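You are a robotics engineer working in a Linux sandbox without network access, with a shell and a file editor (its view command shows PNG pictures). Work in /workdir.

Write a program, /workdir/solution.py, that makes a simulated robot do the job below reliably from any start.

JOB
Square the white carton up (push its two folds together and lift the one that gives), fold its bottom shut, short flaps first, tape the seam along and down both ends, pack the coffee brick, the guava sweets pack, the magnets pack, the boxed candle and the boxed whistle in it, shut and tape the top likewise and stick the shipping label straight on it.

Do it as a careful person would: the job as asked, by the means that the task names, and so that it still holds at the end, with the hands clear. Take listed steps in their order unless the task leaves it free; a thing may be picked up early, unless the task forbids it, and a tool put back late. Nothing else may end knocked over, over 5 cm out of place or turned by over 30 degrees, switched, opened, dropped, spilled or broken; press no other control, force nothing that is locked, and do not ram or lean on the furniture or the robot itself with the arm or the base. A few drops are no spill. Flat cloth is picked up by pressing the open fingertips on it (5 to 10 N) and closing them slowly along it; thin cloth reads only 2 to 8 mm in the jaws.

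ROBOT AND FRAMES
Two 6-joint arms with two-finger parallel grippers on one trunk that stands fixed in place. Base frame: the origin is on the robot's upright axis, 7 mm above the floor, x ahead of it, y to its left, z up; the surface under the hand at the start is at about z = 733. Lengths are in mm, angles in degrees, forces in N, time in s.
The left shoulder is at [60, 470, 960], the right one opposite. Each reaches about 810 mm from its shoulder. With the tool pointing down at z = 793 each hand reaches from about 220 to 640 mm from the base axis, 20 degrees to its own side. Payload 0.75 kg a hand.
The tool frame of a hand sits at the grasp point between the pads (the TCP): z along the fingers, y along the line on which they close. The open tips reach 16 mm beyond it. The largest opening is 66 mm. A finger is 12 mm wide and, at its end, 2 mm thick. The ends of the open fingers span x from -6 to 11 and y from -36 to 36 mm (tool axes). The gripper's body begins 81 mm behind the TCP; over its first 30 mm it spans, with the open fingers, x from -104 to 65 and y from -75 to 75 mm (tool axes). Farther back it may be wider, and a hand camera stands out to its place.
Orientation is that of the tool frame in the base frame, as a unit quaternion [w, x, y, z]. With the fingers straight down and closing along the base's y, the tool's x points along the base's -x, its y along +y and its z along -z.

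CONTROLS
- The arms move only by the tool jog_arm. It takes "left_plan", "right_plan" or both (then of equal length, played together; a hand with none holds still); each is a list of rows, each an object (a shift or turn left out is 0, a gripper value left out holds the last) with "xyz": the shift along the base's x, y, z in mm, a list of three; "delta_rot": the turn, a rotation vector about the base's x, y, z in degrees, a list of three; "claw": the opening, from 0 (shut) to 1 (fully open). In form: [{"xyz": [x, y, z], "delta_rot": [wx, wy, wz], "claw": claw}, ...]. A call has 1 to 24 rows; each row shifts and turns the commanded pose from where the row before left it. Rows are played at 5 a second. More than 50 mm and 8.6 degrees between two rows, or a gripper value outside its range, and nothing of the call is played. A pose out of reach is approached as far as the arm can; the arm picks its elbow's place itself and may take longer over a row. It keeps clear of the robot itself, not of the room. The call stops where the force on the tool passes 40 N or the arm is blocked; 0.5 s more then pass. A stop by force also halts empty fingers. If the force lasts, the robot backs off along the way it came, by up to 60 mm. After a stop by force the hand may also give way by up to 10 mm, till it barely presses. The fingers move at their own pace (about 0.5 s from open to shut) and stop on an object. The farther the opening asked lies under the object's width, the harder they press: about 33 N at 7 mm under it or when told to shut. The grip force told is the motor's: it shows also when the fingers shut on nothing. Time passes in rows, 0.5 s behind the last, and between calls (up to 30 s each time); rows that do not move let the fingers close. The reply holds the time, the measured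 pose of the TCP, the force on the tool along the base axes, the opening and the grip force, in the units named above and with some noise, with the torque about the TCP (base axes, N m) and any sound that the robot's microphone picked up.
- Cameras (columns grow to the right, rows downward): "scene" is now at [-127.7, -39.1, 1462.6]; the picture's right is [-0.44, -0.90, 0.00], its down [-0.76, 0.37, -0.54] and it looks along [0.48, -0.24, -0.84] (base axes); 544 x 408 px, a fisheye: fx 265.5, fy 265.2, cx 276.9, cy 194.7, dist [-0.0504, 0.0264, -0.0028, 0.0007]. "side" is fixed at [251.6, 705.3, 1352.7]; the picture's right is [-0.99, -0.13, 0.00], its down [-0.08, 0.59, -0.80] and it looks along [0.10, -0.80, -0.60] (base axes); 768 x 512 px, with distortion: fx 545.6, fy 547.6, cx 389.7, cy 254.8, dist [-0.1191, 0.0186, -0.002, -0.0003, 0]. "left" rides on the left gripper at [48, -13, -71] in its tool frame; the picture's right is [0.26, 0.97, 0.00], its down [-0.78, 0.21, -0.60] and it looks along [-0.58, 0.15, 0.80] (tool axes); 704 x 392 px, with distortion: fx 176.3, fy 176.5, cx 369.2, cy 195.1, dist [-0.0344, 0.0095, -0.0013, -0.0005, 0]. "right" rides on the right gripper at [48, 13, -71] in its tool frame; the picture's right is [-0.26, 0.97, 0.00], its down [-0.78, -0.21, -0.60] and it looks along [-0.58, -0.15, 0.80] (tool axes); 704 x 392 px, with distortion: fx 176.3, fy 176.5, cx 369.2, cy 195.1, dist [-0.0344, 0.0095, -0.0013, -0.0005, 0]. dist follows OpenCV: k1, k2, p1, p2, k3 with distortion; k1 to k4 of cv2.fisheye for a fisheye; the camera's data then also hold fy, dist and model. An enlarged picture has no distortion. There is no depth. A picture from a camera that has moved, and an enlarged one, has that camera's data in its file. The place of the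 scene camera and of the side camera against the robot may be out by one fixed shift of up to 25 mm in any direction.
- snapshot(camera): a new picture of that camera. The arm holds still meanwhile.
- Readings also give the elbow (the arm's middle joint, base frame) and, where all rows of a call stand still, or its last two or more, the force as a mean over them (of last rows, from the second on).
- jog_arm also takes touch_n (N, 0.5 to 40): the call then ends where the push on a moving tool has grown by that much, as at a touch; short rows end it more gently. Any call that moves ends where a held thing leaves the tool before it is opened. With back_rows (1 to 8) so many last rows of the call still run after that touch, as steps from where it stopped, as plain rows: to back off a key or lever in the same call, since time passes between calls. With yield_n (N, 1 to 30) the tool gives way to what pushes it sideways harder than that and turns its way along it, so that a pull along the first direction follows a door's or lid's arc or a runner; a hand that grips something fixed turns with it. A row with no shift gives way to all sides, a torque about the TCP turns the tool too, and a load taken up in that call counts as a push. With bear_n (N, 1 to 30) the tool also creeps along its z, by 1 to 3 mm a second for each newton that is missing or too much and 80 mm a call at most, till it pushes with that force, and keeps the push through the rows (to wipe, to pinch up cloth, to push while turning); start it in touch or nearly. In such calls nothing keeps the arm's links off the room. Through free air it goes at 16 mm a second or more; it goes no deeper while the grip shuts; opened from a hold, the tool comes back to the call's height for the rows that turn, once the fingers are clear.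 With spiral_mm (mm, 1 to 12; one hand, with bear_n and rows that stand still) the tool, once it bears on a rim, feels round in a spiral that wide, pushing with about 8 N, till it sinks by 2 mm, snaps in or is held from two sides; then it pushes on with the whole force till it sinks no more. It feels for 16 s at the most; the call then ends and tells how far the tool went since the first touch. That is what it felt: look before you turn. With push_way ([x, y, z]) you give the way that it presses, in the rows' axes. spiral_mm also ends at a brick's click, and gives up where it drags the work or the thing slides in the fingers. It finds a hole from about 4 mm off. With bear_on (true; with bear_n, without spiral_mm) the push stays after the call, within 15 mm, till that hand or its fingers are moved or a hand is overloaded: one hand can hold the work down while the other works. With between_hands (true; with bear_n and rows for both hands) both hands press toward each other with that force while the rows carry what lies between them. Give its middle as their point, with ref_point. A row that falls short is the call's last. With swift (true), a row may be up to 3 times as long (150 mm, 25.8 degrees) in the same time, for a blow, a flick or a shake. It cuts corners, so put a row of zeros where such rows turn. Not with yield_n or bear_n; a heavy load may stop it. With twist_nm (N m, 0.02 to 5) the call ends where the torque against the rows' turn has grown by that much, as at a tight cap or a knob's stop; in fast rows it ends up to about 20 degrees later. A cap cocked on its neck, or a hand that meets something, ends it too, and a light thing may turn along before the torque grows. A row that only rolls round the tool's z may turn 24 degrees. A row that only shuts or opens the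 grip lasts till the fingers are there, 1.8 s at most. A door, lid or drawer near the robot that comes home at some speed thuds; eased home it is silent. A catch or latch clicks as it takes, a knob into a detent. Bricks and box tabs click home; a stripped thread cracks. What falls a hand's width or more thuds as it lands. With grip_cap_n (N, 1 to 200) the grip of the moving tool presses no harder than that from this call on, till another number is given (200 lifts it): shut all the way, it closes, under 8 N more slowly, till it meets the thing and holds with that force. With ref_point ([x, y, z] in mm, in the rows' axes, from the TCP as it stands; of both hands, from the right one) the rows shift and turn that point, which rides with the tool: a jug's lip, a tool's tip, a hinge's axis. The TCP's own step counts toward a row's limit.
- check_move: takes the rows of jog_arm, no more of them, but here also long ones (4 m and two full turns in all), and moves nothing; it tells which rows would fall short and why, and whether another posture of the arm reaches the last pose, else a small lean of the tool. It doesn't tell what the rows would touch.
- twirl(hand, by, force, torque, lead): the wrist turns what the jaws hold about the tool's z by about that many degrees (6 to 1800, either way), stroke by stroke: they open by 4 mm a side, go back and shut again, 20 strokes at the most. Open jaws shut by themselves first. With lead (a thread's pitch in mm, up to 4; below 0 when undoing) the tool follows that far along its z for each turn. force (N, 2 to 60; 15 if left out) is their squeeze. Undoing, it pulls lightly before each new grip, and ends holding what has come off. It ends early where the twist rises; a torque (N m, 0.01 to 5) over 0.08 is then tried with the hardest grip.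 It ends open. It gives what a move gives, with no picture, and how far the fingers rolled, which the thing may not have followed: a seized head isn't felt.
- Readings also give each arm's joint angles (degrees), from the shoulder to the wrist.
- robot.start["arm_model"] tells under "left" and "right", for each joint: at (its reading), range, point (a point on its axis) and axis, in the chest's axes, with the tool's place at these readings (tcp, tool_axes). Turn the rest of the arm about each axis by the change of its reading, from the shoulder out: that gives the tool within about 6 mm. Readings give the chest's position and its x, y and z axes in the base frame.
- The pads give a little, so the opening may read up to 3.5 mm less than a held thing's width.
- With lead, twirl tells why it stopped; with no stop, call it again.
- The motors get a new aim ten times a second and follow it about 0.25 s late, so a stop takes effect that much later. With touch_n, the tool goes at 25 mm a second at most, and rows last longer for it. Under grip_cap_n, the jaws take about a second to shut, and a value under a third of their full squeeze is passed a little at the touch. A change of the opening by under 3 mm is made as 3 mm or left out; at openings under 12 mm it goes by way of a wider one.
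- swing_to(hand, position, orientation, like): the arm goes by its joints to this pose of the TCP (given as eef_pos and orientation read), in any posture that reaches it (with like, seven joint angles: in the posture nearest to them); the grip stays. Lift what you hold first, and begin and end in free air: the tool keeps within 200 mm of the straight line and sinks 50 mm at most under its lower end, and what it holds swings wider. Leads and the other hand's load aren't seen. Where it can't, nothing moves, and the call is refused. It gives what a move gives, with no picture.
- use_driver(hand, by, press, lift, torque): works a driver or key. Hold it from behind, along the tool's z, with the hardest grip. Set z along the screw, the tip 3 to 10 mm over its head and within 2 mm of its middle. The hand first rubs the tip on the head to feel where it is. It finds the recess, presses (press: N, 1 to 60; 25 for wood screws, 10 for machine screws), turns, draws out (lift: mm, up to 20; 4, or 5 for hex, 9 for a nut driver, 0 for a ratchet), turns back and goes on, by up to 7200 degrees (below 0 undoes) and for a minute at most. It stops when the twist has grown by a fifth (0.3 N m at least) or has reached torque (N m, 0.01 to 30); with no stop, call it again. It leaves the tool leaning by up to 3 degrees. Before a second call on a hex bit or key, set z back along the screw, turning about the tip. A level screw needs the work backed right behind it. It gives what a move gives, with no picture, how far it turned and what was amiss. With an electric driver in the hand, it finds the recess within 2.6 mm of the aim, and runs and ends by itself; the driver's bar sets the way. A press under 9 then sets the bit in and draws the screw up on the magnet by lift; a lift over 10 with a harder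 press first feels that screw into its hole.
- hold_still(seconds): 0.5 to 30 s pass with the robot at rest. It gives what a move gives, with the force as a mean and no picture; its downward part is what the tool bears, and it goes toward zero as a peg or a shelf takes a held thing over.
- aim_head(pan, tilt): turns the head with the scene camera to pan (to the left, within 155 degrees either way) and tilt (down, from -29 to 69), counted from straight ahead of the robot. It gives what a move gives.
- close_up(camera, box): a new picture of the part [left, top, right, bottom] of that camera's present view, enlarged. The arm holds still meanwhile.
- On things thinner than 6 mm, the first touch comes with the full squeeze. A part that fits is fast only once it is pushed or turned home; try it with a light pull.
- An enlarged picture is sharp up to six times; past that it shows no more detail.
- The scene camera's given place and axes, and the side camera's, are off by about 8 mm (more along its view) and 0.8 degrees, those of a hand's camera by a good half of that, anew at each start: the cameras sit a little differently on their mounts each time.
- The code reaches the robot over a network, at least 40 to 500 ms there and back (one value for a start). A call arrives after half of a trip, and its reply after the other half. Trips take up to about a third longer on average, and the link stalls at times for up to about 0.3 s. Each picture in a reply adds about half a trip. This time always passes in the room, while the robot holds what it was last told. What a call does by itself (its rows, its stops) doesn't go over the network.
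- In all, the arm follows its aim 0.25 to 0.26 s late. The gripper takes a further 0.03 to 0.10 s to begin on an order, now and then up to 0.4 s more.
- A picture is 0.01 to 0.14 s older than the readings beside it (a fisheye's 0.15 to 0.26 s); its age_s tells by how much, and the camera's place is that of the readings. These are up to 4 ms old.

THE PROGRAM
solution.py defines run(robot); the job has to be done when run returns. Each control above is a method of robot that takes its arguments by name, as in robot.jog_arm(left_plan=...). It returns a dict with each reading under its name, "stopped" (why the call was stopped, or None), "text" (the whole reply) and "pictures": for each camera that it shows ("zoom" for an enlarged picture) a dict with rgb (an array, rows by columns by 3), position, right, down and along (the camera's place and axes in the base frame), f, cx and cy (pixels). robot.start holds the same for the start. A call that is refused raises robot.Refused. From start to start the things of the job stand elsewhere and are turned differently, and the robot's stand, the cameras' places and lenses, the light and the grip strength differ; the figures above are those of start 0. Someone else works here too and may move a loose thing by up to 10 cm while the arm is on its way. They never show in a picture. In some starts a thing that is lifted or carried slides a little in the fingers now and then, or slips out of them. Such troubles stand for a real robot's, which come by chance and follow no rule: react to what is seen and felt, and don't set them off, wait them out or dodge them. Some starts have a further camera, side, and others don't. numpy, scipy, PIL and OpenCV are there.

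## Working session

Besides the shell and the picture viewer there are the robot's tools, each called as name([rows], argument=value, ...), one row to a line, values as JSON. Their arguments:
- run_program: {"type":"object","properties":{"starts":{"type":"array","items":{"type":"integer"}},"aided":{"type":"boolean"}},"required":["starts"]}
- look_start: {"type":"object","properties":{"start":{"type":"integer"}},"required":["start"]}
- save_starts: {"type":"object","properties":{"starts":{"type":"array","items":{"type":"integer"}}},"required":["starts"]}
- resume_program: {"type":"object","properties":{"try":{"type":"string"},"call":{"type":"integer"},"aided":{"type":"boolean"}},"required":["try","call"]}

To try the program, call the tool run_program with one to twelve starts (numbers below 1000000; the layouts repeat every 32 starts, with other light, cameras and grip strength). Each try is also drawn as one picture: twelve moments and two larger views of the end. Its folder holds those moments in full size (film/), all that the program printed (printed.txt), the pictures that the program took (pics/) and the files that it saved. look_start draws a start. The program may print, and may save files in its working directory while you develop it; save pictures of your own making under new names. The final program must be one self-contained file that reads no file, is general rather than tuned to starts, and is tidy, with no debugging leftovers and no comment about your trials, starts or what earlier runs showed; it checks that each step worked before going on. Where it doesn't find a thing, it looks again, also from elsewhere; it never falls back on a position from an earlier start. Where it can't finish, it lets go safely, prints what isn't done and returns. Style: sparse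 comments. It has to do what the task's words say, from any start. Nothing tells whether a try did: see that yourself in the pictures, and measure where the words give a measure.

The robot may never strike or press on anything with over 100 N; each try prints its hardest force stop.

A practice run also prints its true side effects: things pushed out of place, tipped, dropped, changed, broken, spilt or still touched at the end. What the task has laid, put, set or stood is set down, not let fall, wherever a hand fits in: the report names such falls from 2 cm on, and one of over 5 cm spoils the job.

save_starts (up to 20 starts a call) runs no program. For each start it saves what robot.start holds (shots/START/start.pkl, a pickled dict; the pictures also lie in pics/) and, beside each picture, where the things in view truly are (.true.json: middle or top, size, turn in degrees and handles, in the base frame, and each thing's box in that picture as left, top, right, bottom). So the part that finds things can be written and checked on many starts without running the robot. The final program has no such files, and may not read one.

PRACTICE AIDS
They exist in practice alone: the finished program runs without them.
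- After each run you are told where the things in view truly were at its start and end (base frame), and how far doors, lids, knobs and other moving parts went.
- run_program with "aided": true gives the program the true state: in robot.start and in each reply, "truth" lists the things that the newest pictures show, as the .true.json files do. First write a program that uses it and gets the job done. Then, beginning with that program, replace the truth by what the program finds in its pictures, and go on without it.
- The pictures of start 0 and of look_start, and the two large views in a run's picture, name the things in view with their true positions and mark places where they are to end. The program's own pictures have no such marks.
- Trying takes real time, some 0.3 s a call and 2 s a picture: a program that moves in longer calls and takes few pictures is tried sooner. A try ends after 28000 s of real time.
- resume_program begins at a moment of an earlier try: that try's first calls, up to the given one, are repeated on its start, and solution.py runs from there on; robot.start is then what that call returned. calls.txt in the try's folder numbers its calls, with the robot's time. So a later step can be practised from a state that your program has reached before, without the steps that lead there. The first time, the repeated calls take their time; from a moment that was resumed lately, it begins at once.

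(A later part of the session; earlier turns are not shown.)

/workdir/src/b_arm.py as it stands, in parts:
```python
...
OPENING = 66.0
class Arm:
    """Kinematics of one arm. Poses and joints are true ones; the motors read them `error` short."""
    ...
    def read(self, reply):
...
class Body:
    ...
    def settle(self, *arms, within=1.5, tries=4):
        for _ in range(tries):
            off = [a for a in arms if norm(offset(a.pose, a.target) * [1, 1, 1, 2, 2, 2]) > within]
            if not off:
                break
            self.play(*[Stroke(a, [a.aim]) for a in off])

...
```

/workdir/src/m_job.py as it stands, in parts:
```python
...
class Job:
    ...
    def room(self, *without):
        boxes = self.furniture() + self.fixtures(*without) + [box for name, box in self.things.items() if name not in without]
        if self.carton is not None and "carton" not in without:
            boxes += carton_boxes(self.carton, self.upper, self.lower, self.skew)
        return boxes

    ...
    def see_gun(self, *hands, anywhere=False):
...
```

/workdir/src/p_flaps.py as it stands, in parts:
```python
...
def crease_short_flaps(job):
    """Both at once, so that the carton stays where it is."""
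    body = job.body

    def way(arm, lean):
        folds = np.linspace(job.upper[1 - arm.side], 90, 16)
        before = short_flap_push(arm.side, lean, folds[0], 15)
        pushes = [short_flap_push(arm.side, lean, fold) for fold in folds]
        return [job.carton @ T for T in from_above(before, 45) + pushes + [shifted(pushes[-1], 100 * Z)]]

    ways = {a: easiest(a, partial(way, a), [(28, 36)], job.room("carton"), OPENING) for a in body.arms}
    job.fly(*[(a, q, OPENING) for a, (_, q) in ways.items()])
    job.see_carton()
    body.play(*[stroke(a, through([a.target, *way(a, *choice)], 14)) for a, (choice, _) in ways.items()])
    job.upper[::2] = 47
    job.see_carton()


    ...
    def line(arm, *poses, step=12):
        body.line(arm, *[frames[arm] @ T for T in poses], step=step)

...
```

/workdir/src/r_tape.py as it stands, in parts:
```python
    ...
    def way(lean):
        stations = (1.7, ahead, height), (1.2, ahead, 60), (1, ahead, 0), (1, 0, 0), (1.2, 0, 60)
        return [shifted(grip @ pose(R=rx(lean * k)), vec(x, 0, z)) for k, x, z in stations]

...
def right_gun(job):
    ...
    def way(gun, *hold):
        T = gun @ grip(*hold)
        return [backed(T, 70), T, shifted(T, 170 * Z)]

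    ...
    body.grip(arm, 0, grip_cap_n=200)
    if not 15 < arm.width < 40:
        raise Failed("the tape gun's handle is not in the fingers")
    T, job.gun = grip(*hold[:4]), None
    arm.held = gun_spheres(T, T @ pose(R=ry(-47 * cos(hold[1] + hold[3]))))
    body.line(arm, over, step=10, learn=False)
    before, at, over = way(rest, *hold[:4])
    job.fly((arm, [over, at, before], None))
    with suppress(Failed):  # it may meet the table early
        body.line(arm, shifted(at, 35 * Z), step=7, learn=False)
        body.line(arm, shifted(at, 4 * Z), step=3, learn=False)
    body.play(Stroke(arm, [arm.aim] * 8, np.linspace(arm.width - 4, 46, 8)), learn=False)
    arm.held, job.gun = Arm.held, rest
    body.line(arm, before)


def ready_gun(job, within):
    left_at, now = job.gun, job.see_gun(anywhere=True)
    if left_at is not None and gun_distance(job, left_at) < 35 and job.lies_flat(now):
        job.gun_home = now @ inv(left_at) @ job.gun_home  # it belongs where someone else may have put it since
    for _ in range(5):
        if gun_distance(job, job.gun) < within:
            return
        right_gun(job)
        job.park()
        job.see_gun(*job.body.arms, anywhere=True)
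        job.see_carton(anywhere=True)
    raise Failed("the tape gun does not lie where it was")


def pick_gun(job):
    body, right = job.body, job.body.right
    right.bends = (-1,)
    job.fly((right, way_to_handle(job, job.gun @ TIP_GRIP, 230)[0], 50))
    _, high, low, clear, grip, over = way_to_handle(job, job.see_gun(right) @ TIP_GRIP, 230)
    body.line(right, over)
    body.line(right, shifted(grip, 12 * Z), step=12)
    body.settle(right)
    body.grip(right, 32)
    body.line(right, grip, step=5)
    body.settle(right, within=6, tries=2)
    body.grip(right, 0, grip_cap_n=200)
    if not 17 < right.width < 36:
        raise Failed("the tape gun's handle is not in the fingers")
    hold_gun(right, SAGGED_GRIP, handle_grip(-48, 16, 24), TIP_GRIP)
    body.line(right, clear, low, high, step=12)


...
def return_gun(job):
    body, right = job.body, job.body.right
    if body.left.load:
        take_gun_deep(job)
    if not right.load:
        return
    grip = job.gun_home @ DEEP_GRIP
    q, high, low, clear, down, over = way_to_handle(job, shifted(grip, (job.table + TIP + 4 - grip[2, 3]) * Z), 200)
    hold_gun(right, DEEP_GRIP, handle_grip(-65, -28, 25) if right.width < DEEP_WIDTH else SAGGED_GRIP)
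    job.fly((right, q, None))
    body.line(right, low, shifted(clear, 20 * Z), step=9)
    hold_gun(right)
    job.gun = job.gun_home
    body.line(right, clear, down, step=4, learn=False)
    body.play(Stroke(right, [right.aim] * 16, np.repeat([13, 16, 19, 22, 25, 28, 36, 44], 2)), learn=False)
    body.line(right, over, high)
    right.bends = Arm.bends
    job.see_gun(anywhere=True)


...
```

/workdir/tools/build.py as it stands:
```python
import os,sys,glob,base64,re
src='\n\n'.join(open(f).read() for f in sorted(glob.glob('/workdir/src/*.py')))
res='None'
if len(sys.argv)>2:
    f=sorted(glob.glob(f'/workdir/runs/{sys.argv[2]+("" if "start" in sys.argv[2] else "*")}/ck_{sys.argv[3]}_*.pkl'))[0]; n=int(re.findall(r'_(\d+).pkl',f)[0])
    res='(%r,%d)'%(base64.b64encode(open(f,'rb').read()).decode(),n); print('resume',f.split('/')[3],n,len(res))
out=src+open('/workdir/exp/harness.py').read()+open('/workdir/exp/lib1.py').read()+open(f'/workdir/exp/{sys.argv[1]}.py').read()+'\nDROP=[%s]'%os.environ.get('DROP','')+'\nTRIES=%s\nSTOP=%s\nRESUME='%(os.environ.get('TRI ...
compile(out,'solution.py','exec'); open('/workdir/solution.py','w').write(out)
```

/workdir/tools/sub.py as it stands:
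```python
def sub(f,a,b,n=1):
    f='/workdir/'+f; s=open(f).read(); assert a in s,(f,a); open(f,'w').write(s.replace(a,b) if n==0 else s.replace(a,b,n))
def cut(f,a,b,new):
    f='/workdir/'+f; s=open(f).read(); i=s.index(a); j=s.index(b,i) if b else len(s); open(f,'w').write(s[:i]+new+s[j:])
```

```bash
cd /workdir && d=runs/115_start119; sed -n '222,250p;284,288p' $d/log.txt | cut -c1-220; cat tools/jt.py; python3 tools/jt.py 115_start119 256 259 right;  python3 tools/jt.py 115_start119 632 637 right; sed -n 1,75p src/e_room.py
```

```text
586 t1317 aim (161 -5 70) read (160 -6 68) true (165 -5 73) F (9 -3 -4) 12.20 (-2 0 -1)
587 t1318 easiest right (-12,) 9.27 (16 -12 127 159 -73 25) 
592 t1340 TEXT ["right hand out of reach, approached as far as the arm can: row 15 (row 15: the arm would meet the robot's body; short by 4.0 mm and 0.0 degrees)"]
592 t1340 TROUBLE a move was out of reach tape_seam:2666>return_gun:2224>line:389>move:328
598 t1350 see_carton 54/69 at (327 -123 107) err (1 1 1 1) skew -0 (89 88 89 90) W88 B[90 90? 90 90?] T[90 90? 90 90]
603 t1367 see_carton 55/69 at (327 -123 107) err (1 1 1 1) skew -0 (89 88 89 90) W88 B[90? 90? 90? 90?] T[90? 90 90? 90]
604 t1367 see_label 34/34 (-1 1 1; -0.2)
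605 t1367 see_gun 105/113 (0 2 -0; 1.4)
605 t1367 easiest left (-90, -25) 14.02 (43 10 115 52 42 -1) 
605 t1367 easiest right (-90, -25) 10.32 (-1 -4 133 -130 -57 -24) 
610 t1384 see_carton 53/69 at (327 -123 107) err (1 1 1 1) skew -0 (89 88 89 90) W88 B[90 90? 90? 90?] T[90 90 90 90]
613 t1384 tape (38 38 38 39 40 40 38 39 38 0 0 0 0 0 24 26) (19 19 20 21 23 25 28 30 34 2 0 0 0 0 48 48) (44 44 45 44 43 41 40 39 38 0 0 0 47 48 0 0)
613 t1384 TROUBLE the tape does not cover the seam and both ends tape_seam:2670
619 t1396 see_carton 55/69 at (327 -123 107) err (1 1 1 1) skew -0 (89 88 89 90) W88 B[90 90? 90? 90?] T[90 90 90 90]
624 t1411 see_carton 54/69 at (327 -123 107) err (1 1 1 1) skew -0 (89 88 89 90) W88 B[90? 90? 90? 90?] T[90? 90 90? 90]
625 t1411 see_label 34/34 (-1 1 1; -0.2)
626 t1411 see_gun 104/113 (1 2 -0; 1.5)
627 t1411 see_gun 107/113 (1 2 -0; 1.5)
627 t1411 easiest right (-12,) 9.96 (14 -14 122 160 -80 23) 
632 t1423 see_gun 178/193 (0 2 -0; 1.2)
632 t1423 easiest right (-12,) 14.90 (14 -14 122 160 -80 24) 
636 t1432 TEXT ["right hand out of reach, approached as far as the arm can: row 3 (row 3: the arm would meet the robot's body; short by 4.0 mm and 0.0 degrees)"]
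636 t1432 TROUBLE a move was out of reach tape_seam:2659>pick_gun:2052>line:389>move:328
640 t1438 see_carton 55/69 at (327 -123 107) err (1 1 1 1) skew -0 (89 88 89 90) W88 B[90? 90? 90? 90] T[90? 90 90 90]
644 t1450 see_carton 54/69 at (327 -123 107) err (1 1 1 1) skew -0 (89 88 89 89) W88 B[90? 90? 90? 90?] T[90? 90 90? 90]
645 t1450 see_label 34/34 (-1 1 1; -0.2)
646 t1450 see_gun 105/113 (1 2 -0; 1.5)
647 t1450 see_gun 107/113 (1 2 -0; 1.4)
647 t1450 easiest right (-12,) 9.95 (14 -14 122 160 -80 23) 
724 t1631 aim (161 -5 70) read (162 -3 68) true (166 -6 71) F (9 -4 -5) 12.30 (-3 0 -1)
725 t1632 easiest right (-12,) 9.14 (16 -12 127 159 -73 25) 
730 t1655 TEXT ["right hand out of reach, approached as far as the arm can: row 15 (row 15: the arm would meet the robot's body; short by 3.0 mm and 0.0 degrees)"]
730 t1655 TROUBLE a move was out of reach tape_seam:2666>return_gun:2224>line:389>move:328
736 t1665 see_carton 51/70 at (329 -126 107) err (1 1 1 1) skew -0 (89 88 89 89) W88 B[90 90? 90 90?] T[90 90? 90 90]
# jt.py run a b side: joints per call
import pickle,sys,numpy as np
s=sys.argv[4]; f=lambda v:' '.join('%.0f'%x for x in v)
for n,k,r,kw in pickle.load(open(f'/workdir/runs/{sys.argv[1]}/trace.pkl','rb')):
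    if int(sys.argv[2])<=n<=int(sys.argv[3]) and s+'_joint angles' in r: print(n,'%.1f'%r['time_s'],f(r[s+'_eef_pos']),'| q',f(np.delete(r[s+'_joint angles'],2)),'| F',f(r[s+'_force']),'| w',r[s+'_gripper_width'],len(kw.get(s+'_plan',[])))
256 591.4 312 -469 954 | q 17 -12 128 158 -74 26 | F 0 1 -2 | w 11.8 12
257 596.7 308 -467 774 | q 11 13 141 155 -32 33 | F 1 1 -1 | w 11.8 22
258 600.6 277 -469 754 | q 12 15 147 148 -25 41 | F 4 0 -8 | w 11.8 19
259 602.4 277 -469 754 | q 12 15 148 148 -25 41 | F 5 -0 -8 | w 11.8 0
633 1426.9 277 -479 818 | q 11 0 146 157 -41 34 | F 1 2 3 | w 49.8 8
634 1429.0 278 -477 770 | q 10 11 147 153 -29 39 | F 1 2 3 | w 49.8 6
635 1430.6 278 -477 769 | q 10 11 147 152 -28 39 | F 2 2 3 | w 31.7 3
636 1432.1 278 -477 762 | q 10 13 147 151 -27 40 | F 0 1 3 | w 31.7 4
637 1433.9 278 -477 762 | q 10 13 147 151 -27 40 | F 2 -1 3 | w 31.7 0
# ---------------------------------------------------------------- shapes and free paths

FINGER = np.array([(3.3 - 3.3 * k + s * (2.5 + 13.5 * k), 1 + 15 * k, 14 - 64 * k, 2.2 + 8.3 * k)
                   for k in (0, 0.1, 0.22, 0.38, 0.56, 0.77, 1) for s in (-1, 1)] + [(-9, 17, -68, 12), (9, 17, -68, 12)])
PALM = np.array([(0, y, -90, 19) for y in (-62, -38, -13, 13, 38, 62)]
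                + [(-12, 0, -115, 33), (-52, 0, -128, 18), (-89, 0, -119, 30), (0, 0, -160, 36), (0, 0, -200, 40)])
LENS = np.array([(53, -13, -85, 13), (32, -8, -88, 9)])
PLATFORM = (pose([-70, 0, 803]), vec(500, 1400, 60))
ARM_BASES = [(pose([60, y, 873]), vec(180, 180, 80)) for y in (-470, 470)]


def arm_spheres(arm, q, width, bare=False):
    """Centres and radii of spheres that cover the arm, its hand and what it holds, for each row of joints."""
    _, elbow, _, wrist, T = arm.chain(np.atleast_2d(q))
    finger = FINGER + [0, width / 2, 0, 0]
    hand = np.vstack([finger, finger * [1, -1, 1, 1], PALM, LENS * [1, arm.side, 1, 1], Arm.held if bare else arm.held])
    links = np.r_[np.linspace(wrist, elbow, 8)[1:], np.linspace(elbow, arm.shoulder, 6)[1:4]].swapaxes(0, 1)
    centres = hand[:, :3] @ T[:, :3, :3].swapaxes(1, 2) + T[:, None, :3, 3]
    return np.hstack([centres, links]), np.r_[hand[:, 3], [38] * 4, [50] * 6]


def gaps(centres, radii, boxes):
    """Distance of each sphere from the nearest box (pose, size), as far as it matters."""
    points, least = centres.reshape(-1, 3), np.full(centres.size // 3, 110.0)
    for T, size in boxes:
        near = ((points - T[:3, 3]) ** 2) @ np.ones(3) < (norm(size) / 2 + 110) ** 2
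        d = np.abs(T[:3, :3].T @ (points[near] - T[:3, 3]).T) - size[:, None] / 2
        least[near] = np.minimum(least[near], norm(np.maximum(d, 0), axis=0) + np.minimum(d.max(0), 0))
    return least.reshape(centres.shape[:-1]) - radii


def lowest(boxes):
    return min(apply(T, box_corners(size))[:, 2].min() for T, size in boxes)


def gap_between(a, b):
    """The least distance of two sets of spheres, row by row."""
    squares = (a[0] ** 2).sum(2)[:, :, None] + (b[0] ** 2).sum(2)[:, None] - 2 * a[0] @ b[0].swapaxes(1, 2)
    return (np.sqrt(np.abs(squares)) - a[1][:, None] - b[1]).min((1, 2))


HALF_LENGTH, HALF_WIDTH, HALF_HEIGHT, FLAP, BOARD = 122.0, 87.0, 50.5, 86.5, 4.0


def hinge(k, end=1, skew=0):
    """Frame of a flap's hinge in the carton's (x along, z to the upper end): x out of the wall, z along the unfolded flap.

    Flaps 0 and 2 are the short ones. The carton is square at a skew of 0 and flat at 88."""
    if k % 2:
        wall = pose((2 - k) * (rz(-skew) @ vec(0, HALF_WIDTH - 2, 0) + 2 * Y), rz(90 * k))
    else:
        wall = pose((1 - k) * HALF_LENGTH * X, rz(90 * k - skew))
    return wall @ pose(R=rx(90 - 90 * end)) @ pose((HALF_HEIGHT if k % 2 else HALF_HEIGHT - BOARD) * Z)


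def carton_boxes(C, upper=(0, 0, 0, 0), lower=(0, 0, 0, 0), skew=0):
    boxes = []
    for k in range(4):
        span = 2 * (HALF_LENGTH if k % 2 else HALF_WIDTH)
        top = hinge(k, 1, skew)
        boxes.append((C @ top @ pose(-top[2, 3] * Z), vec(BOARD, span + BOARD, 2 * top[2, 3])))
        for end, folds in ((1, upper), (-1, lower)):
            boxes.append((C @ hinge(k, end, skew) @ pose(R=ry(-folds[k])) @ pose(FLAP / 2 * Z), vec(BOARD, span - 10, FLAP)))
    return boxes


def pointing(head, pitch, roll=0):
    """Tool axes for fingers that point along a heading and down by a pitch; unrolled, the small camera is below."""
    return rz(head) @ ry(90 + pitch) @ rz(roll)


def fingertip(point, R, y=0.0):
    return pose(point, R) @ pose([-3.3, -y, -TIP])
```

```bash
cd /workdir && cat > /tmp/p.py <<'E'
exec(open('/workdir/tools/sub.py').read())
sub('src/r_tape.py','''    job.gun = job.gun_home
    body.line(right, clear, down, step=4, learn=False)
''','''    job.gun, right.bends = job.gun_home, Arm.bends
    with suppress(Failed):  # the robot may stop short of its platform
        body.line(right, clear, down, step=4, learn=False)
''')
sub('src/r_tape.py','''    right.bends = Arm.bends
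    job.see_gun(anywhere=True)''','''    job.see_gun(anywhere=True)''')
sub('src/r_tape.py','''    body.line(right, grip, step=5)
    body.settle(right, within=6, tries=2)
''','''    with suppress(Failed):
        body.line(right, grip, step=5)
        body.settle(right, within=6, tries=2)
''')
sub('src/p_flaps.py','''    def way(arm, lean):
        folds = np.linspace(job.upper[1 - arm.side], 90, 16)
''','''    def way(arm, more):
        lean, folds = 32 + 4 * arm.side + more, np.linspace(job.upper[1 - arm.side], 90, 16)
''')
sub('src/p_flaps.py','''[(28, 36)], job.room("carton"), OPENING)''','''[(-7, 0, 8)], job.room("carton"), OPENING, enough=9)''')
E
python3 /tmp/p.py; grep -h "easiest.*(\(28\|36\),)" runs/11[05]*/log.txt | awk '{print $4,$5}' | sort | uniq -c; python3 tools/dryall.py 1024 1025 1026 1036; python3 tools/build.py full
```

```text
      8 left (28,)
     12 left (36,)
      5 right (28,)
     14 right (36,)
1024: 501c; 1025: 494c; 1026: 526c; 1036: 515c fold2-9; 
```

run_program(starts=[106,137,103,105,107,108,109,110,111,112], aided=true)

```text
start 106: the program ran to its end; ended at 841 s after 429 calls; force stops 0; side effects: none; picture: runs/117_start106/film.png
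truly, at the start (base frame, mm): white carton middle [303.0, 73.0, 746.0], turned -64.0 degrees; coffee brick middle [242.0, 323.0, 762.0], turned -76.0 degrees; white carton inside top [263.0, 54.0, 832.0], turned -64.0 degrees; guava sweets pack middle [359.0, 272.0, 759.0], turned -9.0 degrees; magnets pack middle [571.0, 12.0, 756.0], turned 57.0 degrees; boxed candle middle [523.0, 150.0, 763.0], turned -161.0 degrees; boxed whistle middle [524.0, 295.0, 761.0], turned 56.0 degrees; shipping label middle [598.0, -163.0, 819.0], turned -122.0 degrees; white carton left top flap middle [368.0, 144.0, 753.0], turned to 0.0 degrees (shut 90.0, open 0.0); white carton front top flap middle [387.0, 114.0, 746.0], turned to 0.0 degrees (shut 90.0, open 0.0); white carton left wall middle [288.0, 105.0, 753.0], turned to 2.0 degrees (shut 90.0, open 0.0); red tape gun middle [501.0, -344.0, 773.0], turned 3.0 degrees; leaflet middle [761.0, 158.0, 877.0], turned -88.0 degrees; white carton left bottom flap middle [207.0, 65.0, 753.0], turned to 0.0 degrees (shut 90.0, open 0.0)
truly, at the end (base frame, mm): white carton middle [433.0, 28.0, 796.0], turned -84.0 degrees; coffee brick middle [242.0, 323.0, 762.0], turned -76.0 degrees; white carton inside top [347.0, 19.0, 752.0], turned -84.0 degrees; guava sweets pack middle [445.0, 401.0, 759.0], turned -15.0 degrees; magnets pack middle [339.0, 415.0, 756.0], turned 166.0 degrees; boxed candle middle [357.0, 503.0, 763.0], turned -179.0 degrees; boxed whistle middle [524.0, 295.0, 761.0], turned 56.0 degrees; shipping label middle [598.0, -163.0, 819.0], turned -122.0 degrees; white carton left top flap middle [335.0, 137.0, 886.0], turned to 0.0 degrees (shut 90.0, open 0.0); red tape gun middle [495.0, -343.0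, 773.0], turned -1.0 degrees; white carton right top flap middle [360.0, -105.0, 886.0], turned to -0.0 degrees (shut 90.0, open 0.0)
truly, parts that move: white carton left top flap turns from 90 (shut) to 0 (open) degrees: 0 at the start, 0 to 0 on the way, 0 at the end; white carton front top flap turns from 90 (shut) to 0 (open) degrees: 0 at the start, -3 to 1 on the way, 1 at the end; white carton left wall turns from 90 (shut) to 0 (open) degrees: 2 at the start, 2 to 99.5 on the way, 87.8 at the end; white carton left bottom flap turns from 90 (shut) to 0 (open) degrees: 0 at the start, 0 to 94.9 on the way, 89.9 at the end; white carton right bottom flap turns from 90 (shut) to 0 (open) degrees: -0 at the start, -0 to 125.4 on the way, 89.9 at the end; white carton right wall turns from 90 (shut) to 0 (open) degrees: 2 at the start, 2 to 94 on the way, 87.8 at the end; white carton back bottom flap turns from 90 (shut) to 0 (open) degrees: 0 at the start, -1.4 to 90.3 on the way, 90.2 at the end; white carton back wall turns from 90 (shut) to 0 (open) degrees: 178 at the start, 80.5 to 178 on the way, 92.2 at the end
Failed('a move was out of reach')

start 137: the program ran to its end; ended at 1452 s after 682 calls; force stops 0; side effects: none; picture: runs/117_start137/film.png
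truly, at the start (base frame, mm): white carton middle [373.0, -53.0, 750.0], turned -70.0 degrees; coffee brick middle [291.0, 154.0, 767.0], turned -83.0 degrees; white carton inside top [331.0, -68.0, 837.0], turned -70.0 degrees; guava sweets pack middle [405.0, 179.0, 764.0], turned 88.0 degrees; magnets pack middle [390.0, 321.0, 761.0], turned -8.0 degrees; boxed candle middle [546.0, 191.0, 768.0], turned -149.0 degrees; boxed whistle middle [602.0, 38.0, 766.0], turned -110.0 degrees; shipping label middle [724.0, -253.0, 824.0], turned -70.0 degrees; white carton front bottom flap middle [285.0, -85.0, 750.0], turned to 0.0 degrees (shut 90.0, open 0.0); white carton left bottom flap middle [276.0, -51.0, 757.0], turned to 0.0 degrees (shut 90.0, open 0.0); white carton back bottom flap middle [344.0, -245.0, 760.0], turned to 0.0 degrees (shut 90.0, open 0.0); white carton left wall middle [360.0, -20.0, 757.0], turned to 2.0 degrees (shut 90.0, open 0.0); white carton back wall middle [432.0, -212.0, 760.0], turned to 178.0 degrees (shut 90.0, open 0.0); white carton right bottom flap middle [359.0, -276.0, 753.0], turned to -0.0 degrees (shut 90.0, open 0.0); white carton right wall middle [444.0, -245.0, 753.0], turned to 2.0 degrees (shut 90.0, open 0.0); white carton front top flap middle [461.0, -20.0, 750.0], turned to 0.0 degrees (shut 90.0, open 0.0)
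truly, at the end (base frame, mm): white carton middle [441.0, -53.0, 801.0], turned -72.0 degrees; coffee brick middle [380.0, -14.0, 774.0], turned 111.0 degrees; white carton inside top [358.0, -79.0, 756.0], turned -72.0 degrees; guava sweets pack middle [412.0, -123.0, 771.0], turned 108.0 degrees; magnets pack middle [379.0, -18.0, 804.0], turned -70.0 degrees; boxed candle middle [311.0, -41.0, 775.0], turned 107.0 degrees; boxed whistle middle [340.0, -131.0, 773.0], turned -64.0 degrees; shipping label middle [320.0, -95.0, 853.0], turned 18.0 degrees; white carton right top flap middle [382.0, -158.0, 848.0], turned to 90.0 degrees (shut 90.0, open 0.0); white carton right wall middle [396.0, -198.0, 801.0], turned to 87.7 degrees (shut 90.0, open 0.0)
truly, parts that move: white carton front bottom flap turns from 90 (shut) to 0 (open) degrees: 0 at the start, -2.3 to 90.3 on the way, 90 at the end; white carton left bottom flap turns from 90 (shut) to 0 (open) degrees: 0 at the start, 0 to 94.3 on the way, 89.7 at the end; white carton back bottom flap turns from 90 (shut) to 0 (open) degrees: 0 at the start, -1.4 to 90.3 on the way, 90 at the end; white carton left wall turns from 90 (shut) to 0 (open) degrees: 2 at the start, 2 to 96.1 on the way, 87.7 at the end; white carton back wall turns from 90 (shut) to 0 (open) degrees: 178 at the start, 83.9 to 178 on the way, 92.3 at the end; white carton right bottom flap turns from 90 (shut) to 0 (open) degrees: -0 at the start, -0 to 124.2 on the way, 89.7 at the end; white carton right wall turns from 90 (shut) to 0 (open) degrees: 2 at the start, 2 to 96.1 on the way, 87.7 at the end; white carton front top flap turns from 90 (shut) to 0 (open) degrees: 0 at the start, -1.7 to 90.3 on the way, 90.2 at the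 end

start 103: the program ran to its end; ended at 1354 s after 702 calls; force stops 0; side effects: none; picture: runs/117_start103/film.png
truly, at the start (base frame, mm): white carton middle [378.0, -9.0, 744.0], turned -107.0 degrees; coffee brick middle [476.0, 196.0, 761.0], turned 130.0 degrees; white carton inside top [336.0, 4.0, 831.0], turned -107.0 degrees; guava sweets pack middle [369.0, 274.0, 758.0], turned 95.0 degrees; magnets pack middle [520.0, 314.0, 755.0], turned -114.0 degrees; boxed candle middle [644.0, 247.0, 762.0], turned 12.0 degrees; boxed whistle middle [601.0, 32.0, 760.0], turned 16.0 degrees; shipping label middle [532.0, -239.0, 818.0], turned -97.0 degrees; white carton left wall middle [389.0, 24.0, 751.0], turned to 2.0 degrees (shut 90.0, open 0.0); white carton front bottom flap middle [289.0, 19.0, 744.0], turned to 0.0 degrees (shut 90.0, open 0.0); white carton back wall middle [328.0, -172.0, 754.0], turned to 178.0 degrees (shut 90.0, open 0.0); white carton left bottom flap middle [303.0, 51.0, 751.0], turned to 0.0 degrees (shut 90.0, open 0.0); white carton back bottom flap middle [238.0, -143.0, 754.0], turned to 0.0 degrees (shut 90.0, open 0.0); white carton front top flap middle [468.0, -37.0, 744.0], turned to 0.0 degrees (shut 90.0, open 0.0); white carton left top flap middle [475.0, -3.0, 751.0], turned to 0.0 degrees (shut 90.0, open 0.0); white carton back top flap middle [417.0, -200.0, 754.0], turned to 0.0 degrees (shut 90.0, open 0.0)
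truly, at the end (base frame, mm): white carton middle [420.0, 12.0, 795.0], turned -70.0 degrees; coffee brick middle [346.0, 46.0, 768.0], turned -70.0 degrees; white carton inside top [338.0, -17.0, 750.0], turned -70.0 degrees; guava sweets pack middle [385.0, -59.0, 765.0], turned -68.0 degrees; magnets pack middle [354.0, 47.0, 798.0], turned -70.0 degrees; boxed candle middle [275.0, 12.0, 769.0], turned 109.0 degrees; boxed whistle middle [316.0, -71.0, 767.0], turned 116.0 degrees; shipping label middle [301.0, -34.0, 848.0], turned 20.0 degrees; red tape gun middle [343.0, -437.0, 772.0], turned -11.0 degrees
truly, parts that move: white carton left wall turns from 90 (shut) to 0 (open) degrees: 2 at the start, 2 to 98.2 on the way, 87.8 at the end; white carton front bottom flap turns from 90 (shut) to 0 (open) degrees: 0 at the start, -2 to 90.3 on the way, 90 at the end; white carton back wall turns from 90 (shut) to 0 (open) degrees: 178 at the start, 81.8 to 178 on the way, 92.2 at the end; white carton left bottom flap turns from 90 (shut) to 0 (open) degrees: 0 at the start, 0 to 93.7 on the way, 89.7 at the end; white carton back bottom flap turns from 90 (shut) to 0 (open) degrees: 0 at the start, -1.2 to 90.3 on the way, 90 at the end; white carton front top flap turns from 90 (shut) to 0 (open) degrees: 0 at the start, -2.5 to 90.3 on the way, 90.2 at the end; white carton left top flap turns from 90 (shut) to 0 (open) degrees: 0 at the start, 0 to 93.6 on the way, 89.9 at the end; white carton back top flap turns from 90 (shut) to 0 (open) degrees: 0 at the start, -0.6 to 90.3 on the way, 90.2 at the end

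start 105: the program ran to its end; ended at 1551 s after 753 calls; force stops 0; side effects: none; picture: runs/117_start105/film.png
truly, at the start (base frame, mm): white carton middle [329.0, -108.0, 736.0], turned -70.0 degrees; coffee brick middle [248.0, 98.0, 752.0], turned -83.0 degrees; white carton inside top [287.0, -124.0, 822.0], turned -70.0 degrees; guava sweets pack middle [362.0, 123.0, 749.0], turned 88.0 degrees; magnets pack middle [347.0, 266.0, 746.0], turned -8.0 degrees; boxed candle middle [502.0, 135.0, 753.0], turned -149.0 degrees; boxed whistle middle [558.0, -18.0, 751.0], turned -110.0 degrees; shipping label middle [681.0, -309.0, 809.0], turned -70.0 degrees; white carton back wall middle [388.0, -268.0, 745.0], turned to 178.0 degrees (shut 90.0, open 0.0); white carton back top flap middle [476.0, -235.0, 745.0], turned to 0.0 degrees (shut 90.0, open 0.0); white carton back bottom flap middle [300.0, -300.0, 745.0], turned to 0.0 degrees (shut 90.0, open 0.0); white carton front top flap middle [417.0, -76.0, 736.0], turned to 0.0 degrees (shut 90.0, open 0.0); white carton left wall middle [317.0, -75.0, 743.0], turned to 2.0 degrees (shut 90.0, open 0.0); white carton left top flap middle [401.0, -44.0, 743.0], turned to 0.0 degrees (shut 90.0, open 0.0); white carton front bottom flap middle [241.0, -141.0, 736.0], turned to 0.0 degrees (shut 90.0, open 0.0); white carton left bottom flap middle [233.0, -107.0, 743.0], turned to 0.0 degrees (shut 90.0, open 0.0)
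truly, at the end (base frame, mm): white carton middle [431.0, -50.0, 786.0], turned -72.0 degrees; coffee brick middle [364.0, -16.0, 759.0], turned 107.0 degrees; white carton inside top [348.0, -77.0, 742.0], turned -72.0 degrees; guava sweets pack middle [401.0, -121.0, 756.0], turned 108.0 degrees; magnets pack middle [365.0, -18.0, 789.0], turned -73.0 degrees; boxed candle middle [300.0, -38.0, 760.0], turned 108.0 degrees; boxed whistle middle [331.0, -131.0, 758.0], turned 117.0 degrees; shipping label middle [312.0, -92.0, 839.0], turned 18.0 degrees; white carton right top flap middle [372.0, -155.0, 833.0], turned to 89.9 degrees (shut 90.0, open 0.0); white carton right wall middle [387.0, -196.0, 786.0], turned to 87.7 degrees (shut 90.0, open 0.0)
truly, parts that move: white carton back wall turns from 90 (shut) to 0 (open) degrees: 178 at the start, 84.2 to 178 on the way, 92.3 at the end; white carton back top flap turns from 90 (shut) to 0 (open) degrees: 0 at the start, -0.9 to 90.3 on the way, 90.2 at the end; white carton back bottom flap turns from 90 (shut) to 0 (open) degrees: 0 at the start, -1.4 to 90.3 on the way, 90 at the end; white carton front top flap turns from 90 (shut) to 0 (open) degrees: 0 at the start, -2.1 to 90.3 on the way, 90.1 at the end; white carton left wall turns from 90 (shut) to 0 (open) degrees: 2 at the start, 2 to 95.8 on the way, 87.7 at the end; white carton left top flap turns from 90 (shut) to 0 (open) degrees: 0 at the start, 0 to 93.2 on the way, 89.9 at the end; white carton front bottom flap turns from 90 (shut) to 0 (open) degrees: 0 at the start, -2.3 to 90.3 on the way, 90 at the end; white carton left bottom flap turns from 90 (shut) to 0 (open) degrees: 0 at the start, 0 to 93.8 on the way, 89.7 at the end

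start 107: the program ran to its end; ended at 934 s after 504 calls; force stops 0; side effects: none; picture: runs/117_start107/film.png
truly, at the start (base frame, mm): white carton middle [361.0, -50.0, 735.0], turned -87.0 degrees; coffee brick middle [264.0, 232.0, 751.0], turned 108.0 degrees; white carton inside top [317.0, -52.0, 822.0], turned -87.0 degrees; guava sweets pack middle [381.0, 145.0, 748.0], turned -125.0 degrees; magnets pack middle [593.0, -33.0, 745.0], turned 29.0 degrees; boxed candle middle [530.0, 261.0, 752.0], turned -11.0 degrees; boxed whistle middle [581.0, -148.0, 750.0], turned -122.0 degrees; shipping label middle [586.0, -265.0, 809.0], turned -87.0 degrees; white carton back bottom flap middle [275.0, -224.0, 745.0], turned to 0.0 degrees (shut 90.0, open 0.0); white carton back wall middle [369.0, -220.0, 745.0], turned to 178.0 degrees (shut 90.0, open 0.0); white carton front bottom flap middle [267.0, -54.0, 735.0], turned to 0.0 degrees (shut 90.0, open 0.0); white carton left bottom flap middle [270.0, -19.0, 742.0], turned to 0.0 degrees (shut 90.0, open 0.0); white carton left wall middle [360.0, -15.0, 742.0], turned to 2.0 degrees (shut 90.0, open 0.0); white carton back top flap middle [463.0, -215.0, 745.0], turned to 0.0 degrees (shut 90.0, open 0.0); white carton front top flap middle [455.0, -46.0, 735.0], turned to 0.0 degrees (shut 90.0, open 0.0); white carton left top flap middle [449.0, -11.0, 742.0], turned to 0.0 degrees (shut 90.0, open 0.0)
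truly, at the end (base frame, mm): white carton middle [290.0, -198.0, 870.0], turned -73.0 degrees; coffee brick middle [264.0, 232.0, 751.0], turned 108.0 degrees; white carton inside top [373.0, -173.0, 915.0], turned -73.0 degrees; guava sweets pack middle [379.0, 264.0, 748.0], turned 150.0 degrees; magnets pack middle [394.0, 368.0, 745.0], turned 165.0 degrees; boxed candle middle [530.0, 261.0, 752.0], turned -11.0 degrees; boxed whistle middle [320.0, 412.0, 750.0], turned -15.0 degrees; shipping label middle [586.0, -265.0, 809.0], turned -87.0 degrees; white carton right bottom flap middle [399.0, -251.0, 917.0], turned to 90.0 degrees (shut 90.0, open 0.0); white carton right wall middle [410.0, -293.0, 870.0], turned to 87.7 degrees (shut 90.0, open 0.0); white carton front bottom flap middle [332.0, -186.0, 920.0], turned to 90.2 degrees (shut 90.0, open 0.0); red tape gun middle [417.0, -480.0, 762.0], turned 13.0 degrees; white carton back bottom flap middle [417.0, -167.0, 920.0], turned to 90.3 degrees (shut 90.0, open 0.0); white carton right top flap middle [410.0, -293.0, 780.0], turned to -0.0 degrees (shut 90.0, open 0.0); white carton left bottom flap middle [350.0, -102.0, 917.0], turned to 90.0 degrees (shut 90.0, open 0.0); white carton front top flap middle [290.0, -198.0, 776.0], turned to -0.0 degrees (shut 90.0, open 0.0)
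truly, parts that move: white carton back bottom flap turns from 90 (shut) to 0 (open) degrees: 0 at the start, -1.1 to 90.3 on the way, 90.3 at the end; white carton back wall turns from 90 (shut) to 0 (open) degrees: 178 at the start, 84.8 to 178 on the way, 92.3 at the end; white carton front bottom flap turns from 90 (shut) to 0 (open) degrees: 0 at the start, -2.5 to 90.3 on the way, 90.2 at the end; white carton left bottom flap turns from 90 (shut) to 0 (open) degrees: 0 at the start, 0 to 94.4 on the way, 90 at the end; white carton left wall turns from 90 (shut) to 0 (open) degrees: 2 at the start, 2 to 95.2 on the way, 87.7 at the end; white carton back top flap turns from 90 (shut) to 0 (open) degrees: 0 at the start, 0 to 2.1 on the way, 1.1 at the end; white carton front top flap turns from 90 (shut) to 0 (open) degrees: 0 at the start, 0 to 1.1 on the way, -0 at the end; white carton left top flap turns from 90 (shut) to 0 (open) degrees: 0 at the start, 0 to 0 on the way, 0 at the end
Failed('no free way for the right arm')

start 108: the program ran to its end; ended at 1657 s after 734 calls; force stops 0; side effects: none; picture: runs/117_start108/film.png
truly, at the start (base frame, mm): white carton middle [340.0, -211.0, 735.0], turned -110.0 degrees; coffee brick middle [266.0, 66.0, 751.0], turned -103.0 degrees; white carton inside top [298.0, -196.0, 822.0], turned -110.0 degrees; guava sweets pack middle [370.0, 64.0, 748.0], turned 152.0 degrees; magnets pack middle [504.0, 181.0, 745.0], turned -166.0 degrees; boxed candle middle [518.0, 39.0, 752.0], turned 136.0 degrees; boxed whistle middle [536.0, -272.0, 750.0], turned -9.0 degrees; shipping label middle [441.0, -425.0, 808.0], turned -114.0 degrees; white carton back top flap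 middle [371.0, -403.0, 745.0], turned to 0.0 degrees (shut 90.0, open 0.0); white carton back wall middle [282.0, -371.0, 745.0], turned to 178.0 degrees (shut 90.0, open 0.0); label feeder middle [465.0, -435.0, 771.0], turned -114.0 degrees; white carton back bottom flap middle [194.0, -339.0, 745.0], turned to 0.0 degrees (shut 90.0, open 0.0); white carton front top flap middle [429.0, -243.0, 735.0], turned to 0.0 degrees (shut 90.0, open 0.0); white carton left top flap middle [437.0, -209.0, 742.0], turned to 0.0 degrees (shut 90.0, open 0.0); white carton left wall middle [352.0, -178.0, 742.0], turned to 2.0 degrees (shut 90.0, open 0.0); red tape gun middle [301.0, -621.0, 762.0], turned 11.0 degrees
truly, at the end (base frame, mm): white carton middle [437.0, -43.0, 786.0], turned -68.0 degrees; coffee brick middle [375.0, -11.0, 758.0], turned 115.0 degrees; white carton inside top [356.0, -74.0, 741.0], turned -68.0 degrees; guava sweets pack middle [409.0, -117.0, 755.0], turned 111.0 degrees; magnets pack middle [375.0, -14.0, 788.0], turned -65.0 degrees; boxed candle middle [305.0, -38.0, 759.0], turned 111.0 degrees; boxed whistle middle [336.0, -128.0, 757.0], turned 113.0 degrees; shipping label middle [321.0, -94.0, 838.0], turned 22.0 degrees; red tape gun middle [308.0, -618.0, 762.0], turned 11.0 degrees; label feeder middle [464.0, -437.0, 771.0], turned -113.0 degrees; white carton right top flap middle [385.0, -151.0, 832.0], turned to 89.9 degrees (shut 90.0, open 0.0); white carton right wall middle [402.0, -191.0, 786.0], turned to 87.7 degrees (shut 90.0, open 0.0)
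truly, parts that move: white carton back top flap turns from 90 (shut) to 0 (open) degrees: 0 at the start, 0 to 90.2 on the way, 90.2 at the end; white carton back wall turns from 90 (shut) to 0 (open) degrees: 178 at the start, 82.8 to 178 on the way, 92.3 at the end; white carton back bottom flap turns from 90 (shut) to 0 (open) degrees: 0 at the start, -1.1 to 90.3 on the way, 90 at the end; white carton front top flap turns from 90 (shut) to 0 (open) degrees: 0 at the start, -1.8 to 90.3 on the way, 90.1 at the end; white carton left top flap turns from 90 (shut) to 0 (open) degrees: 0 at the start, 0 to 95 on the way, 89.9 at the end; white carton left wall turns from 90 (shut) to 0 (open) degrees: 2 at the start, 2 to 97.2 on the way, 87.7 at the end; white carton front bottom flap turns from 90 (shut) to 0 (open) degrees: 0 at the start, -2.2 to 90.3 on the way, 90 at the end; white carton left bottom flap turns from 90 (shut) to 0 (open) degrees: 0 at the start, 0 to 93.7 on the way, 89.7 at the end

start 109: the program ran to its end; ended at 1630 s after 663 calls; force stops 0; side effects: none; picture: runs/117_start109/film.png
truly, at the start (base frame, mm): white carton middle [338.0, 54.0, 750.0], turned -94.0 degrees; coffee brick middle [377.0, 244.0, 766.0], turned -154.0 degrees; white carton inside top [294.0, 57.0, 836.0], turned -94.0 degrees; guava sweets pack middle [367.0, 372.0, 763.0], turned -53.0 degrees; magnets pack middle [590.0, 253.0, 760.0], turned -165.0 degrees; boxed candle middle [551.0, 155.0, 767.0], turned 152.0 degrees; boxed whistle middle [566.0, 63.0, 765.0], turned -109.0 degrees; shipping label middle [537.0, -185.0, 823.0], turned -94.0 degrees; white carton back wall middle [327.0, -115.0, 759.0], turned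 to 178.0 degrees (shut 90.0, open 0.0); white carton back bottom flap middle [233.0, -109.0, 759.0], turned to 0.0 degrees (shut 90.0, open 0.0); white carton back top flap middle [420.0, -122.0, 759.0], turned to 0.0 degrees (shut 90.0, open 0.0); white carton front bottom flap middle [245.0, 61.0, 750.0], turned to 0.0 degrees (shut 90.0, open 0.0); white carton left wall middle [341.0, 89.0, 757.0], turned to 2.0 degrees (shut 90.0, open 0.0); white carton left bottom flap middle [251.0, 95.0, 757.0], turned to 0.0 degrees (shut 90.0, open 0.0); white carton front top flap middle [432.0, 48.0, 750.0], turned to 0.0 degrees (shut 90.0, open 0.0); white carton left top flap middle [431.0, 83.0, 757.0], turned to 0.0 degrees (shut 90.0, open 0.0)
truly, at the end (base frame, mm): white carton middle [409.0, 77.0, 800.0], turned -70.0 degrees; coffee brick middle [338.0, 114.0, 773.0], turned 112.0 degrees; white carton inside top [328.0, 48.0, 756.0], turned -70.0 degrees; guava sweets pack middle [378.0, 7.0, 770.0], turned -68.0 degrees; magnets pack middle [336.0, 113.0, 803.0], turned -71.0 degrees; boxed candle middle [270.0, 86.0, 774.0], turned -70.0 degrees; boxed whistle middle [302.0, -2.0, 772.0], turned -66.0 degrees; shipping label middle [293.0, 30.0, 853.0], turned 20.0 degrees; red tape gun middle [355.0, -377.0, 777.0], turned 7.0 degrees
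truly, parts that move: white carton back wall turns from 90 (shut) to 0 (open) degrees: 178 at the start, 82.1 to 178 on the way, 92.1 at the end; white carton back bottom flap turns from 90 (shut) to 0 (open) degrees: 0 at the start, -1.2 to 90.3 on the way, 90 at the end; white carton back top flap turns from 90 (shut) to 0 (open) degrees: 0 at the start, 0 to 90.3 on the way, 90.2 at the end; white carton front bottom flap turns from 90 (shut) to 0 (open) degrees: 0 at the start, -2.4 to 90.3 on the way, 90 at the end; white carton left wall turns from 90 (shut) to 0 (open) degrees: 2 at the start, 2 to 97.9 on the way, 87.9 at the end; white carton left bottom flap turns from 90 (shut) to 0 (open) degrees: 0 at the start, 0 to 92.6 on the way, 89.7 at the end; white carton front top flap turns from 90 (shut) to 0 (open) degrees: 0 at the start, -1.9 to 90.3 on the way, 90.2 at the end; white carton left top flap turns from 90 (shut) to 0 (open) degrees: 0 at the start, 0 to 94.6 on the way, 90 at the end

start 110: the program ran to its end; ended at 930 s after 456 calls; force stops 1, the hardest at 53 N; side effects: none; picture: runs/117_start110/film.png
truly, at the start (base frame, mm): white carton middle [355.0, -77.0, 734.0], turned -71.0 degrees; coffee brick middle [288.0, 119.0, 750.0], turned -52.0 degrees; white carton inside top [312.0, -91.0, 820.0], turned -71.0 degrees; guava sweets pack middle [642.0, 125.0, 747.0], turned -77.0 degrees; magnets pack middle [502.0, 127.0, 744.0], turned -2.0 degrees; boxed candle middle [611.0, -129.0, 751.0], turned 23.0 degrees; boxed whistle middle [548.0, 39.0, 749.0], turned -99.0 degrees; shipping label middle [739.0, -249.0, 807.0], turned -99.0 degrees; white carton back wall middle [409.0, -238.0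, 743.0], turned to 178.0 degrees (shut 90.0, open 0.0); white carton back bottom flap middle [320.0, -268.0, 743.0], turned to 0.0 degrees (shut 90.0, open 0.0); white carton right wall middle [420.0, -272.0, 737.0], turned to 2.0 degrees (shut 90.0, open 0.0); white carton back top flap middle [498.0, -208.0, 743.0], turned to 0.0 degrees (shut 90.0, open 0.0); white carton right bottom flap middle [335.0, -300.0, 737.0], turned to -0.0 degrees (shut 90.0, open 0.0); white carton left wall middle [343.0, -44.0, 741.0], turned to 2.0 degrees (shut 90.0, open 0.0); white carton front bottom flap middle [266.0, -107.0, 734.0], turned to 0.0 degrees (shut 90.0, open 0.0); white carton right top flap middle [505.0, -243.0, 737.0], turned to -0.0 degrees (shut 90.0, open 0.0)
truly, at the end (base frame, mm): white carton middle [446.0, 35.0, 784.0], turned -84.0 degrees; coffee brick middle [387.0, 81.0, 757.0], turned -84.0 degrees; white carton inside top [360.0, 26.0, 740.0], turned -84.0 degrees; guava sweets pack middle [642.0, 125.0, 747.0], turned -77.0 degrees; magnets pack middle [277.0, 236.0, 744.0], turned 136.0 degrees; boxed candle middle [314.0, 71.0, 758.0], turned 95.0 degrees; boxed whistle middle [328.0, -21.0, 756.0], turned -83.0 degrees; shipping label middle [739.0, -249.0, 807.0], turned -99.0 degrees; white carton left top flap middle [348.0, 144.0, 874.0], turned to 0.0 degrees (shut 90.0, open 0.0); red tape gun middle [558.0, -523.0, 761.0], turned 22.0 degrees
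truly, parts that move: white carton back wall turns from 90 (shut) to 0 (open) degrees: 178 at the start, 83 to 178 on the way, 92.3 at the end; white carton back bottom flap turns from 90 (shut) to 0 (open) degrees: 0 at the start, -1 to 90.3 on the way, 90.1 at the end; white carton right wall turns from 90 (shut) to 0 (open) degrees: 2 at the start, 2 to 97 on the way, 87.7 at the end; white carton back top flap turns from 90 (shut) to 0 (open) degrees: 0 at the start, -0.2 to 1.3 on the way, -0.2 at the end; white carton right bottom flap turns from 90 (shut) to 0 (open) degrees: -0 at the start, -0 to 124.7 on the way, 89.9 at the end; white carton left wall turns from 90 (shut) to 0 (open) degrees: 2 at the start, 2 to 97 on the way, 87.7 at the end; white carton front bottom flap turns from 90 (shut) to 0 (open) degrees: 0 at the start, -1.9 to 90.3 on the way, 90.1 at the end; white carton right top flap turns from 90 (shut) to 0 (open) degrees: -0 at the start, -0 to -0 on the way, -0 at the end
Failed('the magnets pack has moved')

start 111: the program ran to its end; ended at 1389 s after 668 calls; force stops 0; side effects: none; picture: runs/117_start111/film.png
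truly, at the start (base frame, mm): white carton middle [365.0, -4.0, 747.0], turned -88.0 degrees; coffee brick middle [278.0, 235.0, 763.0], turned -88.0 degrees; white carton inside top [320.0, -6.0, 834.0], turned -88.0 degrees; guava sweets pack middle [497.0, 278.0, 760.0], turned -152.0 degrees; magnets pack middle [368.0, 197.0, 757.0], turned 140.0 degrees; boxed candle middle [555.0, 166.0, 764.0], turned -136.0 degrees; boxed whistle middle [571.0, -3.0, 762.0], turned 55.0 degrees; shipping label middle [630.0, -228.0, 821.0], turned -113.0 degrees; white carton back bottom flap middle [278.0, -178.0, 757.0], turned to 0.0 degrees (shut 90.0, open 0.0); white carton front bottom flap middle [271.0, -8.0, 747.0], turned to 0.0 degrees (shut 90.0, open 0.0); white carton left bottom flap middle [273.0, 27.0, 754.0], turned to 0.0 degrees (shut 90.0, open 0.0); white carton back wall middle [372.0, -174.0, 757.0], turned to 178.0 degrees (shut 90.0, open 0.0); white carton left wall middle [363.0, 31.0, 754.0], turned to 2.0 degrees (shut 90.0, open 0.0); white carton back top flap middle [466.0, -170.0, 757.0], turned to 0.0 degrees (shut 90.0, open 0.0); white carton left top flap middle [453.0, 35.0, 754.0], turned to 0.0 degrees (shut 90.0, open 0.0); white carton front top flap middle [458.0, 0.0, 747.0], turned to 0.0 degrees (shut 90.0, open 0.0)
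truly, at the end (base frame, mm): white carton middle [432.0, 37.0, 798.0], turned -72.0 degrees; coffee brick middle [365.0, 74.0, 771.0], turned 107.0 degrees; white carton inside top [349.0, 11.0, 753.0], turned -72.0 degrees; guava sweets pack middle [399.0, -35.0, 768.0], turned -73.0 degrees; magnets pack middle [367.0, 70.0, 801.0], turned 109.0 degrees; boxed candle middle [298.0, 48.0, 772.0], turned -74.0 degrees; boxed whistle middle [327.0, -37.0, 769.0], turned -70.0 degrees; shipping label middle [314.0, -4.0, 850.0], turned 17.0 degrees; red tape gun middle [523.0, -463.0, 774.0], turned 18.0 degrees
truly, parts that move: white carton back bottom flap turns from 90 (shut) to 0 (open) degrees: 0 at the start, -1.1 to 90.3 on the way, 90 at the end; white carton front bottom flap turns from 90 (shut) to 0 (open) degrees: 0 at the start, -2.3 to 90.3 on the way, 90 at the end; white carton left bottom flap turns from 90 (shut) to 0 (open) degrees: 0 at the start, 0 to 94 on the way, 89.7 at the end; white carton back wall turns from 90 (shut) to 0 (open) degrees: 178 at the start, 84.9 to 178 on the way, 92.1 at the end; white carton left wall turns from 90 (shut) to 0 (open) degrees: 2 at the start, 2 to 95.1 on the way, 87.9 at the end; white carton back top flap turns from 90 (shut) to 0 (open) degrees: 0 at the start, -0.6 to 90.3 on the way, 90.2 at the end; white carton left top flap turns from 90 (shut) to 0 (open) degrees: 0 at the start, 0 to 91 on the way, 90 at the end; white carton front top flap turns from 90 (shut) to 0 (open) degrees: 0 at the start, -2.7 to 90.3 on the way, 90.1 at the end

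start 112: the program ran to its end; ended at 1342 s after 714 calls; force stops 0; side effects: none; picture: runs/117_start112/film.png
truly, at the start (base frame, mm): white carton middle [341.0, -99.0, 735.0], turned -87.0 degrees; coffee brick middle [310.0, 150.0, 751.0], turned -72.0 degrees; white carton inside top [296.0, -101.0, 822.0], turned -87.0 degrees; guava sweets pack middle [436.0, 184.0, 748.0], turned 82.0 degrees; magnets pack middle [523.0, 99.0, 745.0], turned 13.0 degrees; boxed candle middle [581.0, 212.0, 752.0], turned 126.0 degrees; boxed whistle middle [611.0, -53.0, 750.0], turned -38.0 degrees; shipping label middle [570.0, -402.0, 808.0], turned -97.0 degrees; white carton back wall middle [349.0, -269.0, 745.0], turned to 178.0 degrees (shut 90.0, open 0.0); white carton back bottom flap middle [255.0, -273.0, 745.0], turned to 0.0 degrees (shut 90.0, open 0.0); white carton back top flap middle [442.0, -264.0, 745.0], turned to 0.0 degrees (shut 90.0, open 0.0); white carton left wall middle [339.0, -64.0, 742.0], turned to 2.0 degrees (shut 90.0, open 0.0); white carton left top flap middle [429.0, -60.0, 742.0], turned to 0.0 degrees (shut 90.0, open 0.0); white carton left bottom flap middle [249.0, -68.0, 742.0], turned to 0.0 degrees (shut 90.0, open 0.0); white carton front bottom flap middle [247.0, -103.0, 735.0], turned to 0.0 degrees (shut 90.0, open 0.0); white carton front top flap middle [435.0, -95.0, 735.0], turned to 0.0 degrees (shut 90.0, open 0.0)
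truly, at the end (base frame, mm): white carton middle [438.0, -46.0, 786.0], turned -70.0 degrees; coffee brick middle [372.0, -13.0, 758.0], turned 113.0 degrees; white carton inside top [356.0, -76.0, 741.0], turned -70.0 degrees; guava sweets pack middle [407.0, -117.0, 755.0], turned 109.0 degrees; magnets pack middle [372.0, -16.0, 788.0], turned -68.0 degrees; boxed candle middle [306.0, -39.0, 759.0], turned -71.0 degrees; boxed whistle middle [338.0, -131.0, 757.0], turned 116.0 degrees; shipping label middle [322.0, -94.0, 838.0], turned 20.0 degrees; red tape gun middle [460.0, -565.0, 762.0], turned 5.0 degrees; white carton right top flap middle [383.0, -153.0, 832.0], turned to 90.0 degrees (shut 90.0, open 0.0); white carton right wall middle [399.0, -193.0, 786.0], turned to 87.7 degrees (shut 90.0, open 0.0)
truly, parts that move: white carton back wall turns from 90 (shut) to 0 (open) degrees: 178 at the start, 82.7 to 178 on the way, 92.3 at the end; white carton back bottom flap turns from 90 (shut) to 0 (open) degrees: 0 at the start, -1.1 to 90.3 on the way, 90 at the end; white carton back top flap turns from 90 (shut) to 0 (open) degrees: 0 at the start, 0 to 90.3 on the way, 90.2 at the end; white carton left wall turns from 90 (shut) to 0 (open) degrees: 2 at the start, 2 to 97.3 on the way, 87.7 at the end; white carton left top flap turns from 90 (shut) to 0 (open) degrees: 0 at the start, -1.2 to 95.2 on the way, 90 at the end; white carton left bottom flap turns from 90 (shut) to 0 (open) degrees: 0 at the start, 0 to 93.6 on the way, 89.7 at the end; white carton front bottom flap turns from 90 (shut) to 0 (open) degrees: 0 at the start, -2.1 to 90.3 on the way, 90 at the end; white carton front top flap turns from 90 (shut) to 0 (open) degrees: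 0 at the start, -1.9 to 90.3 on the way, 90.2 at the end
```

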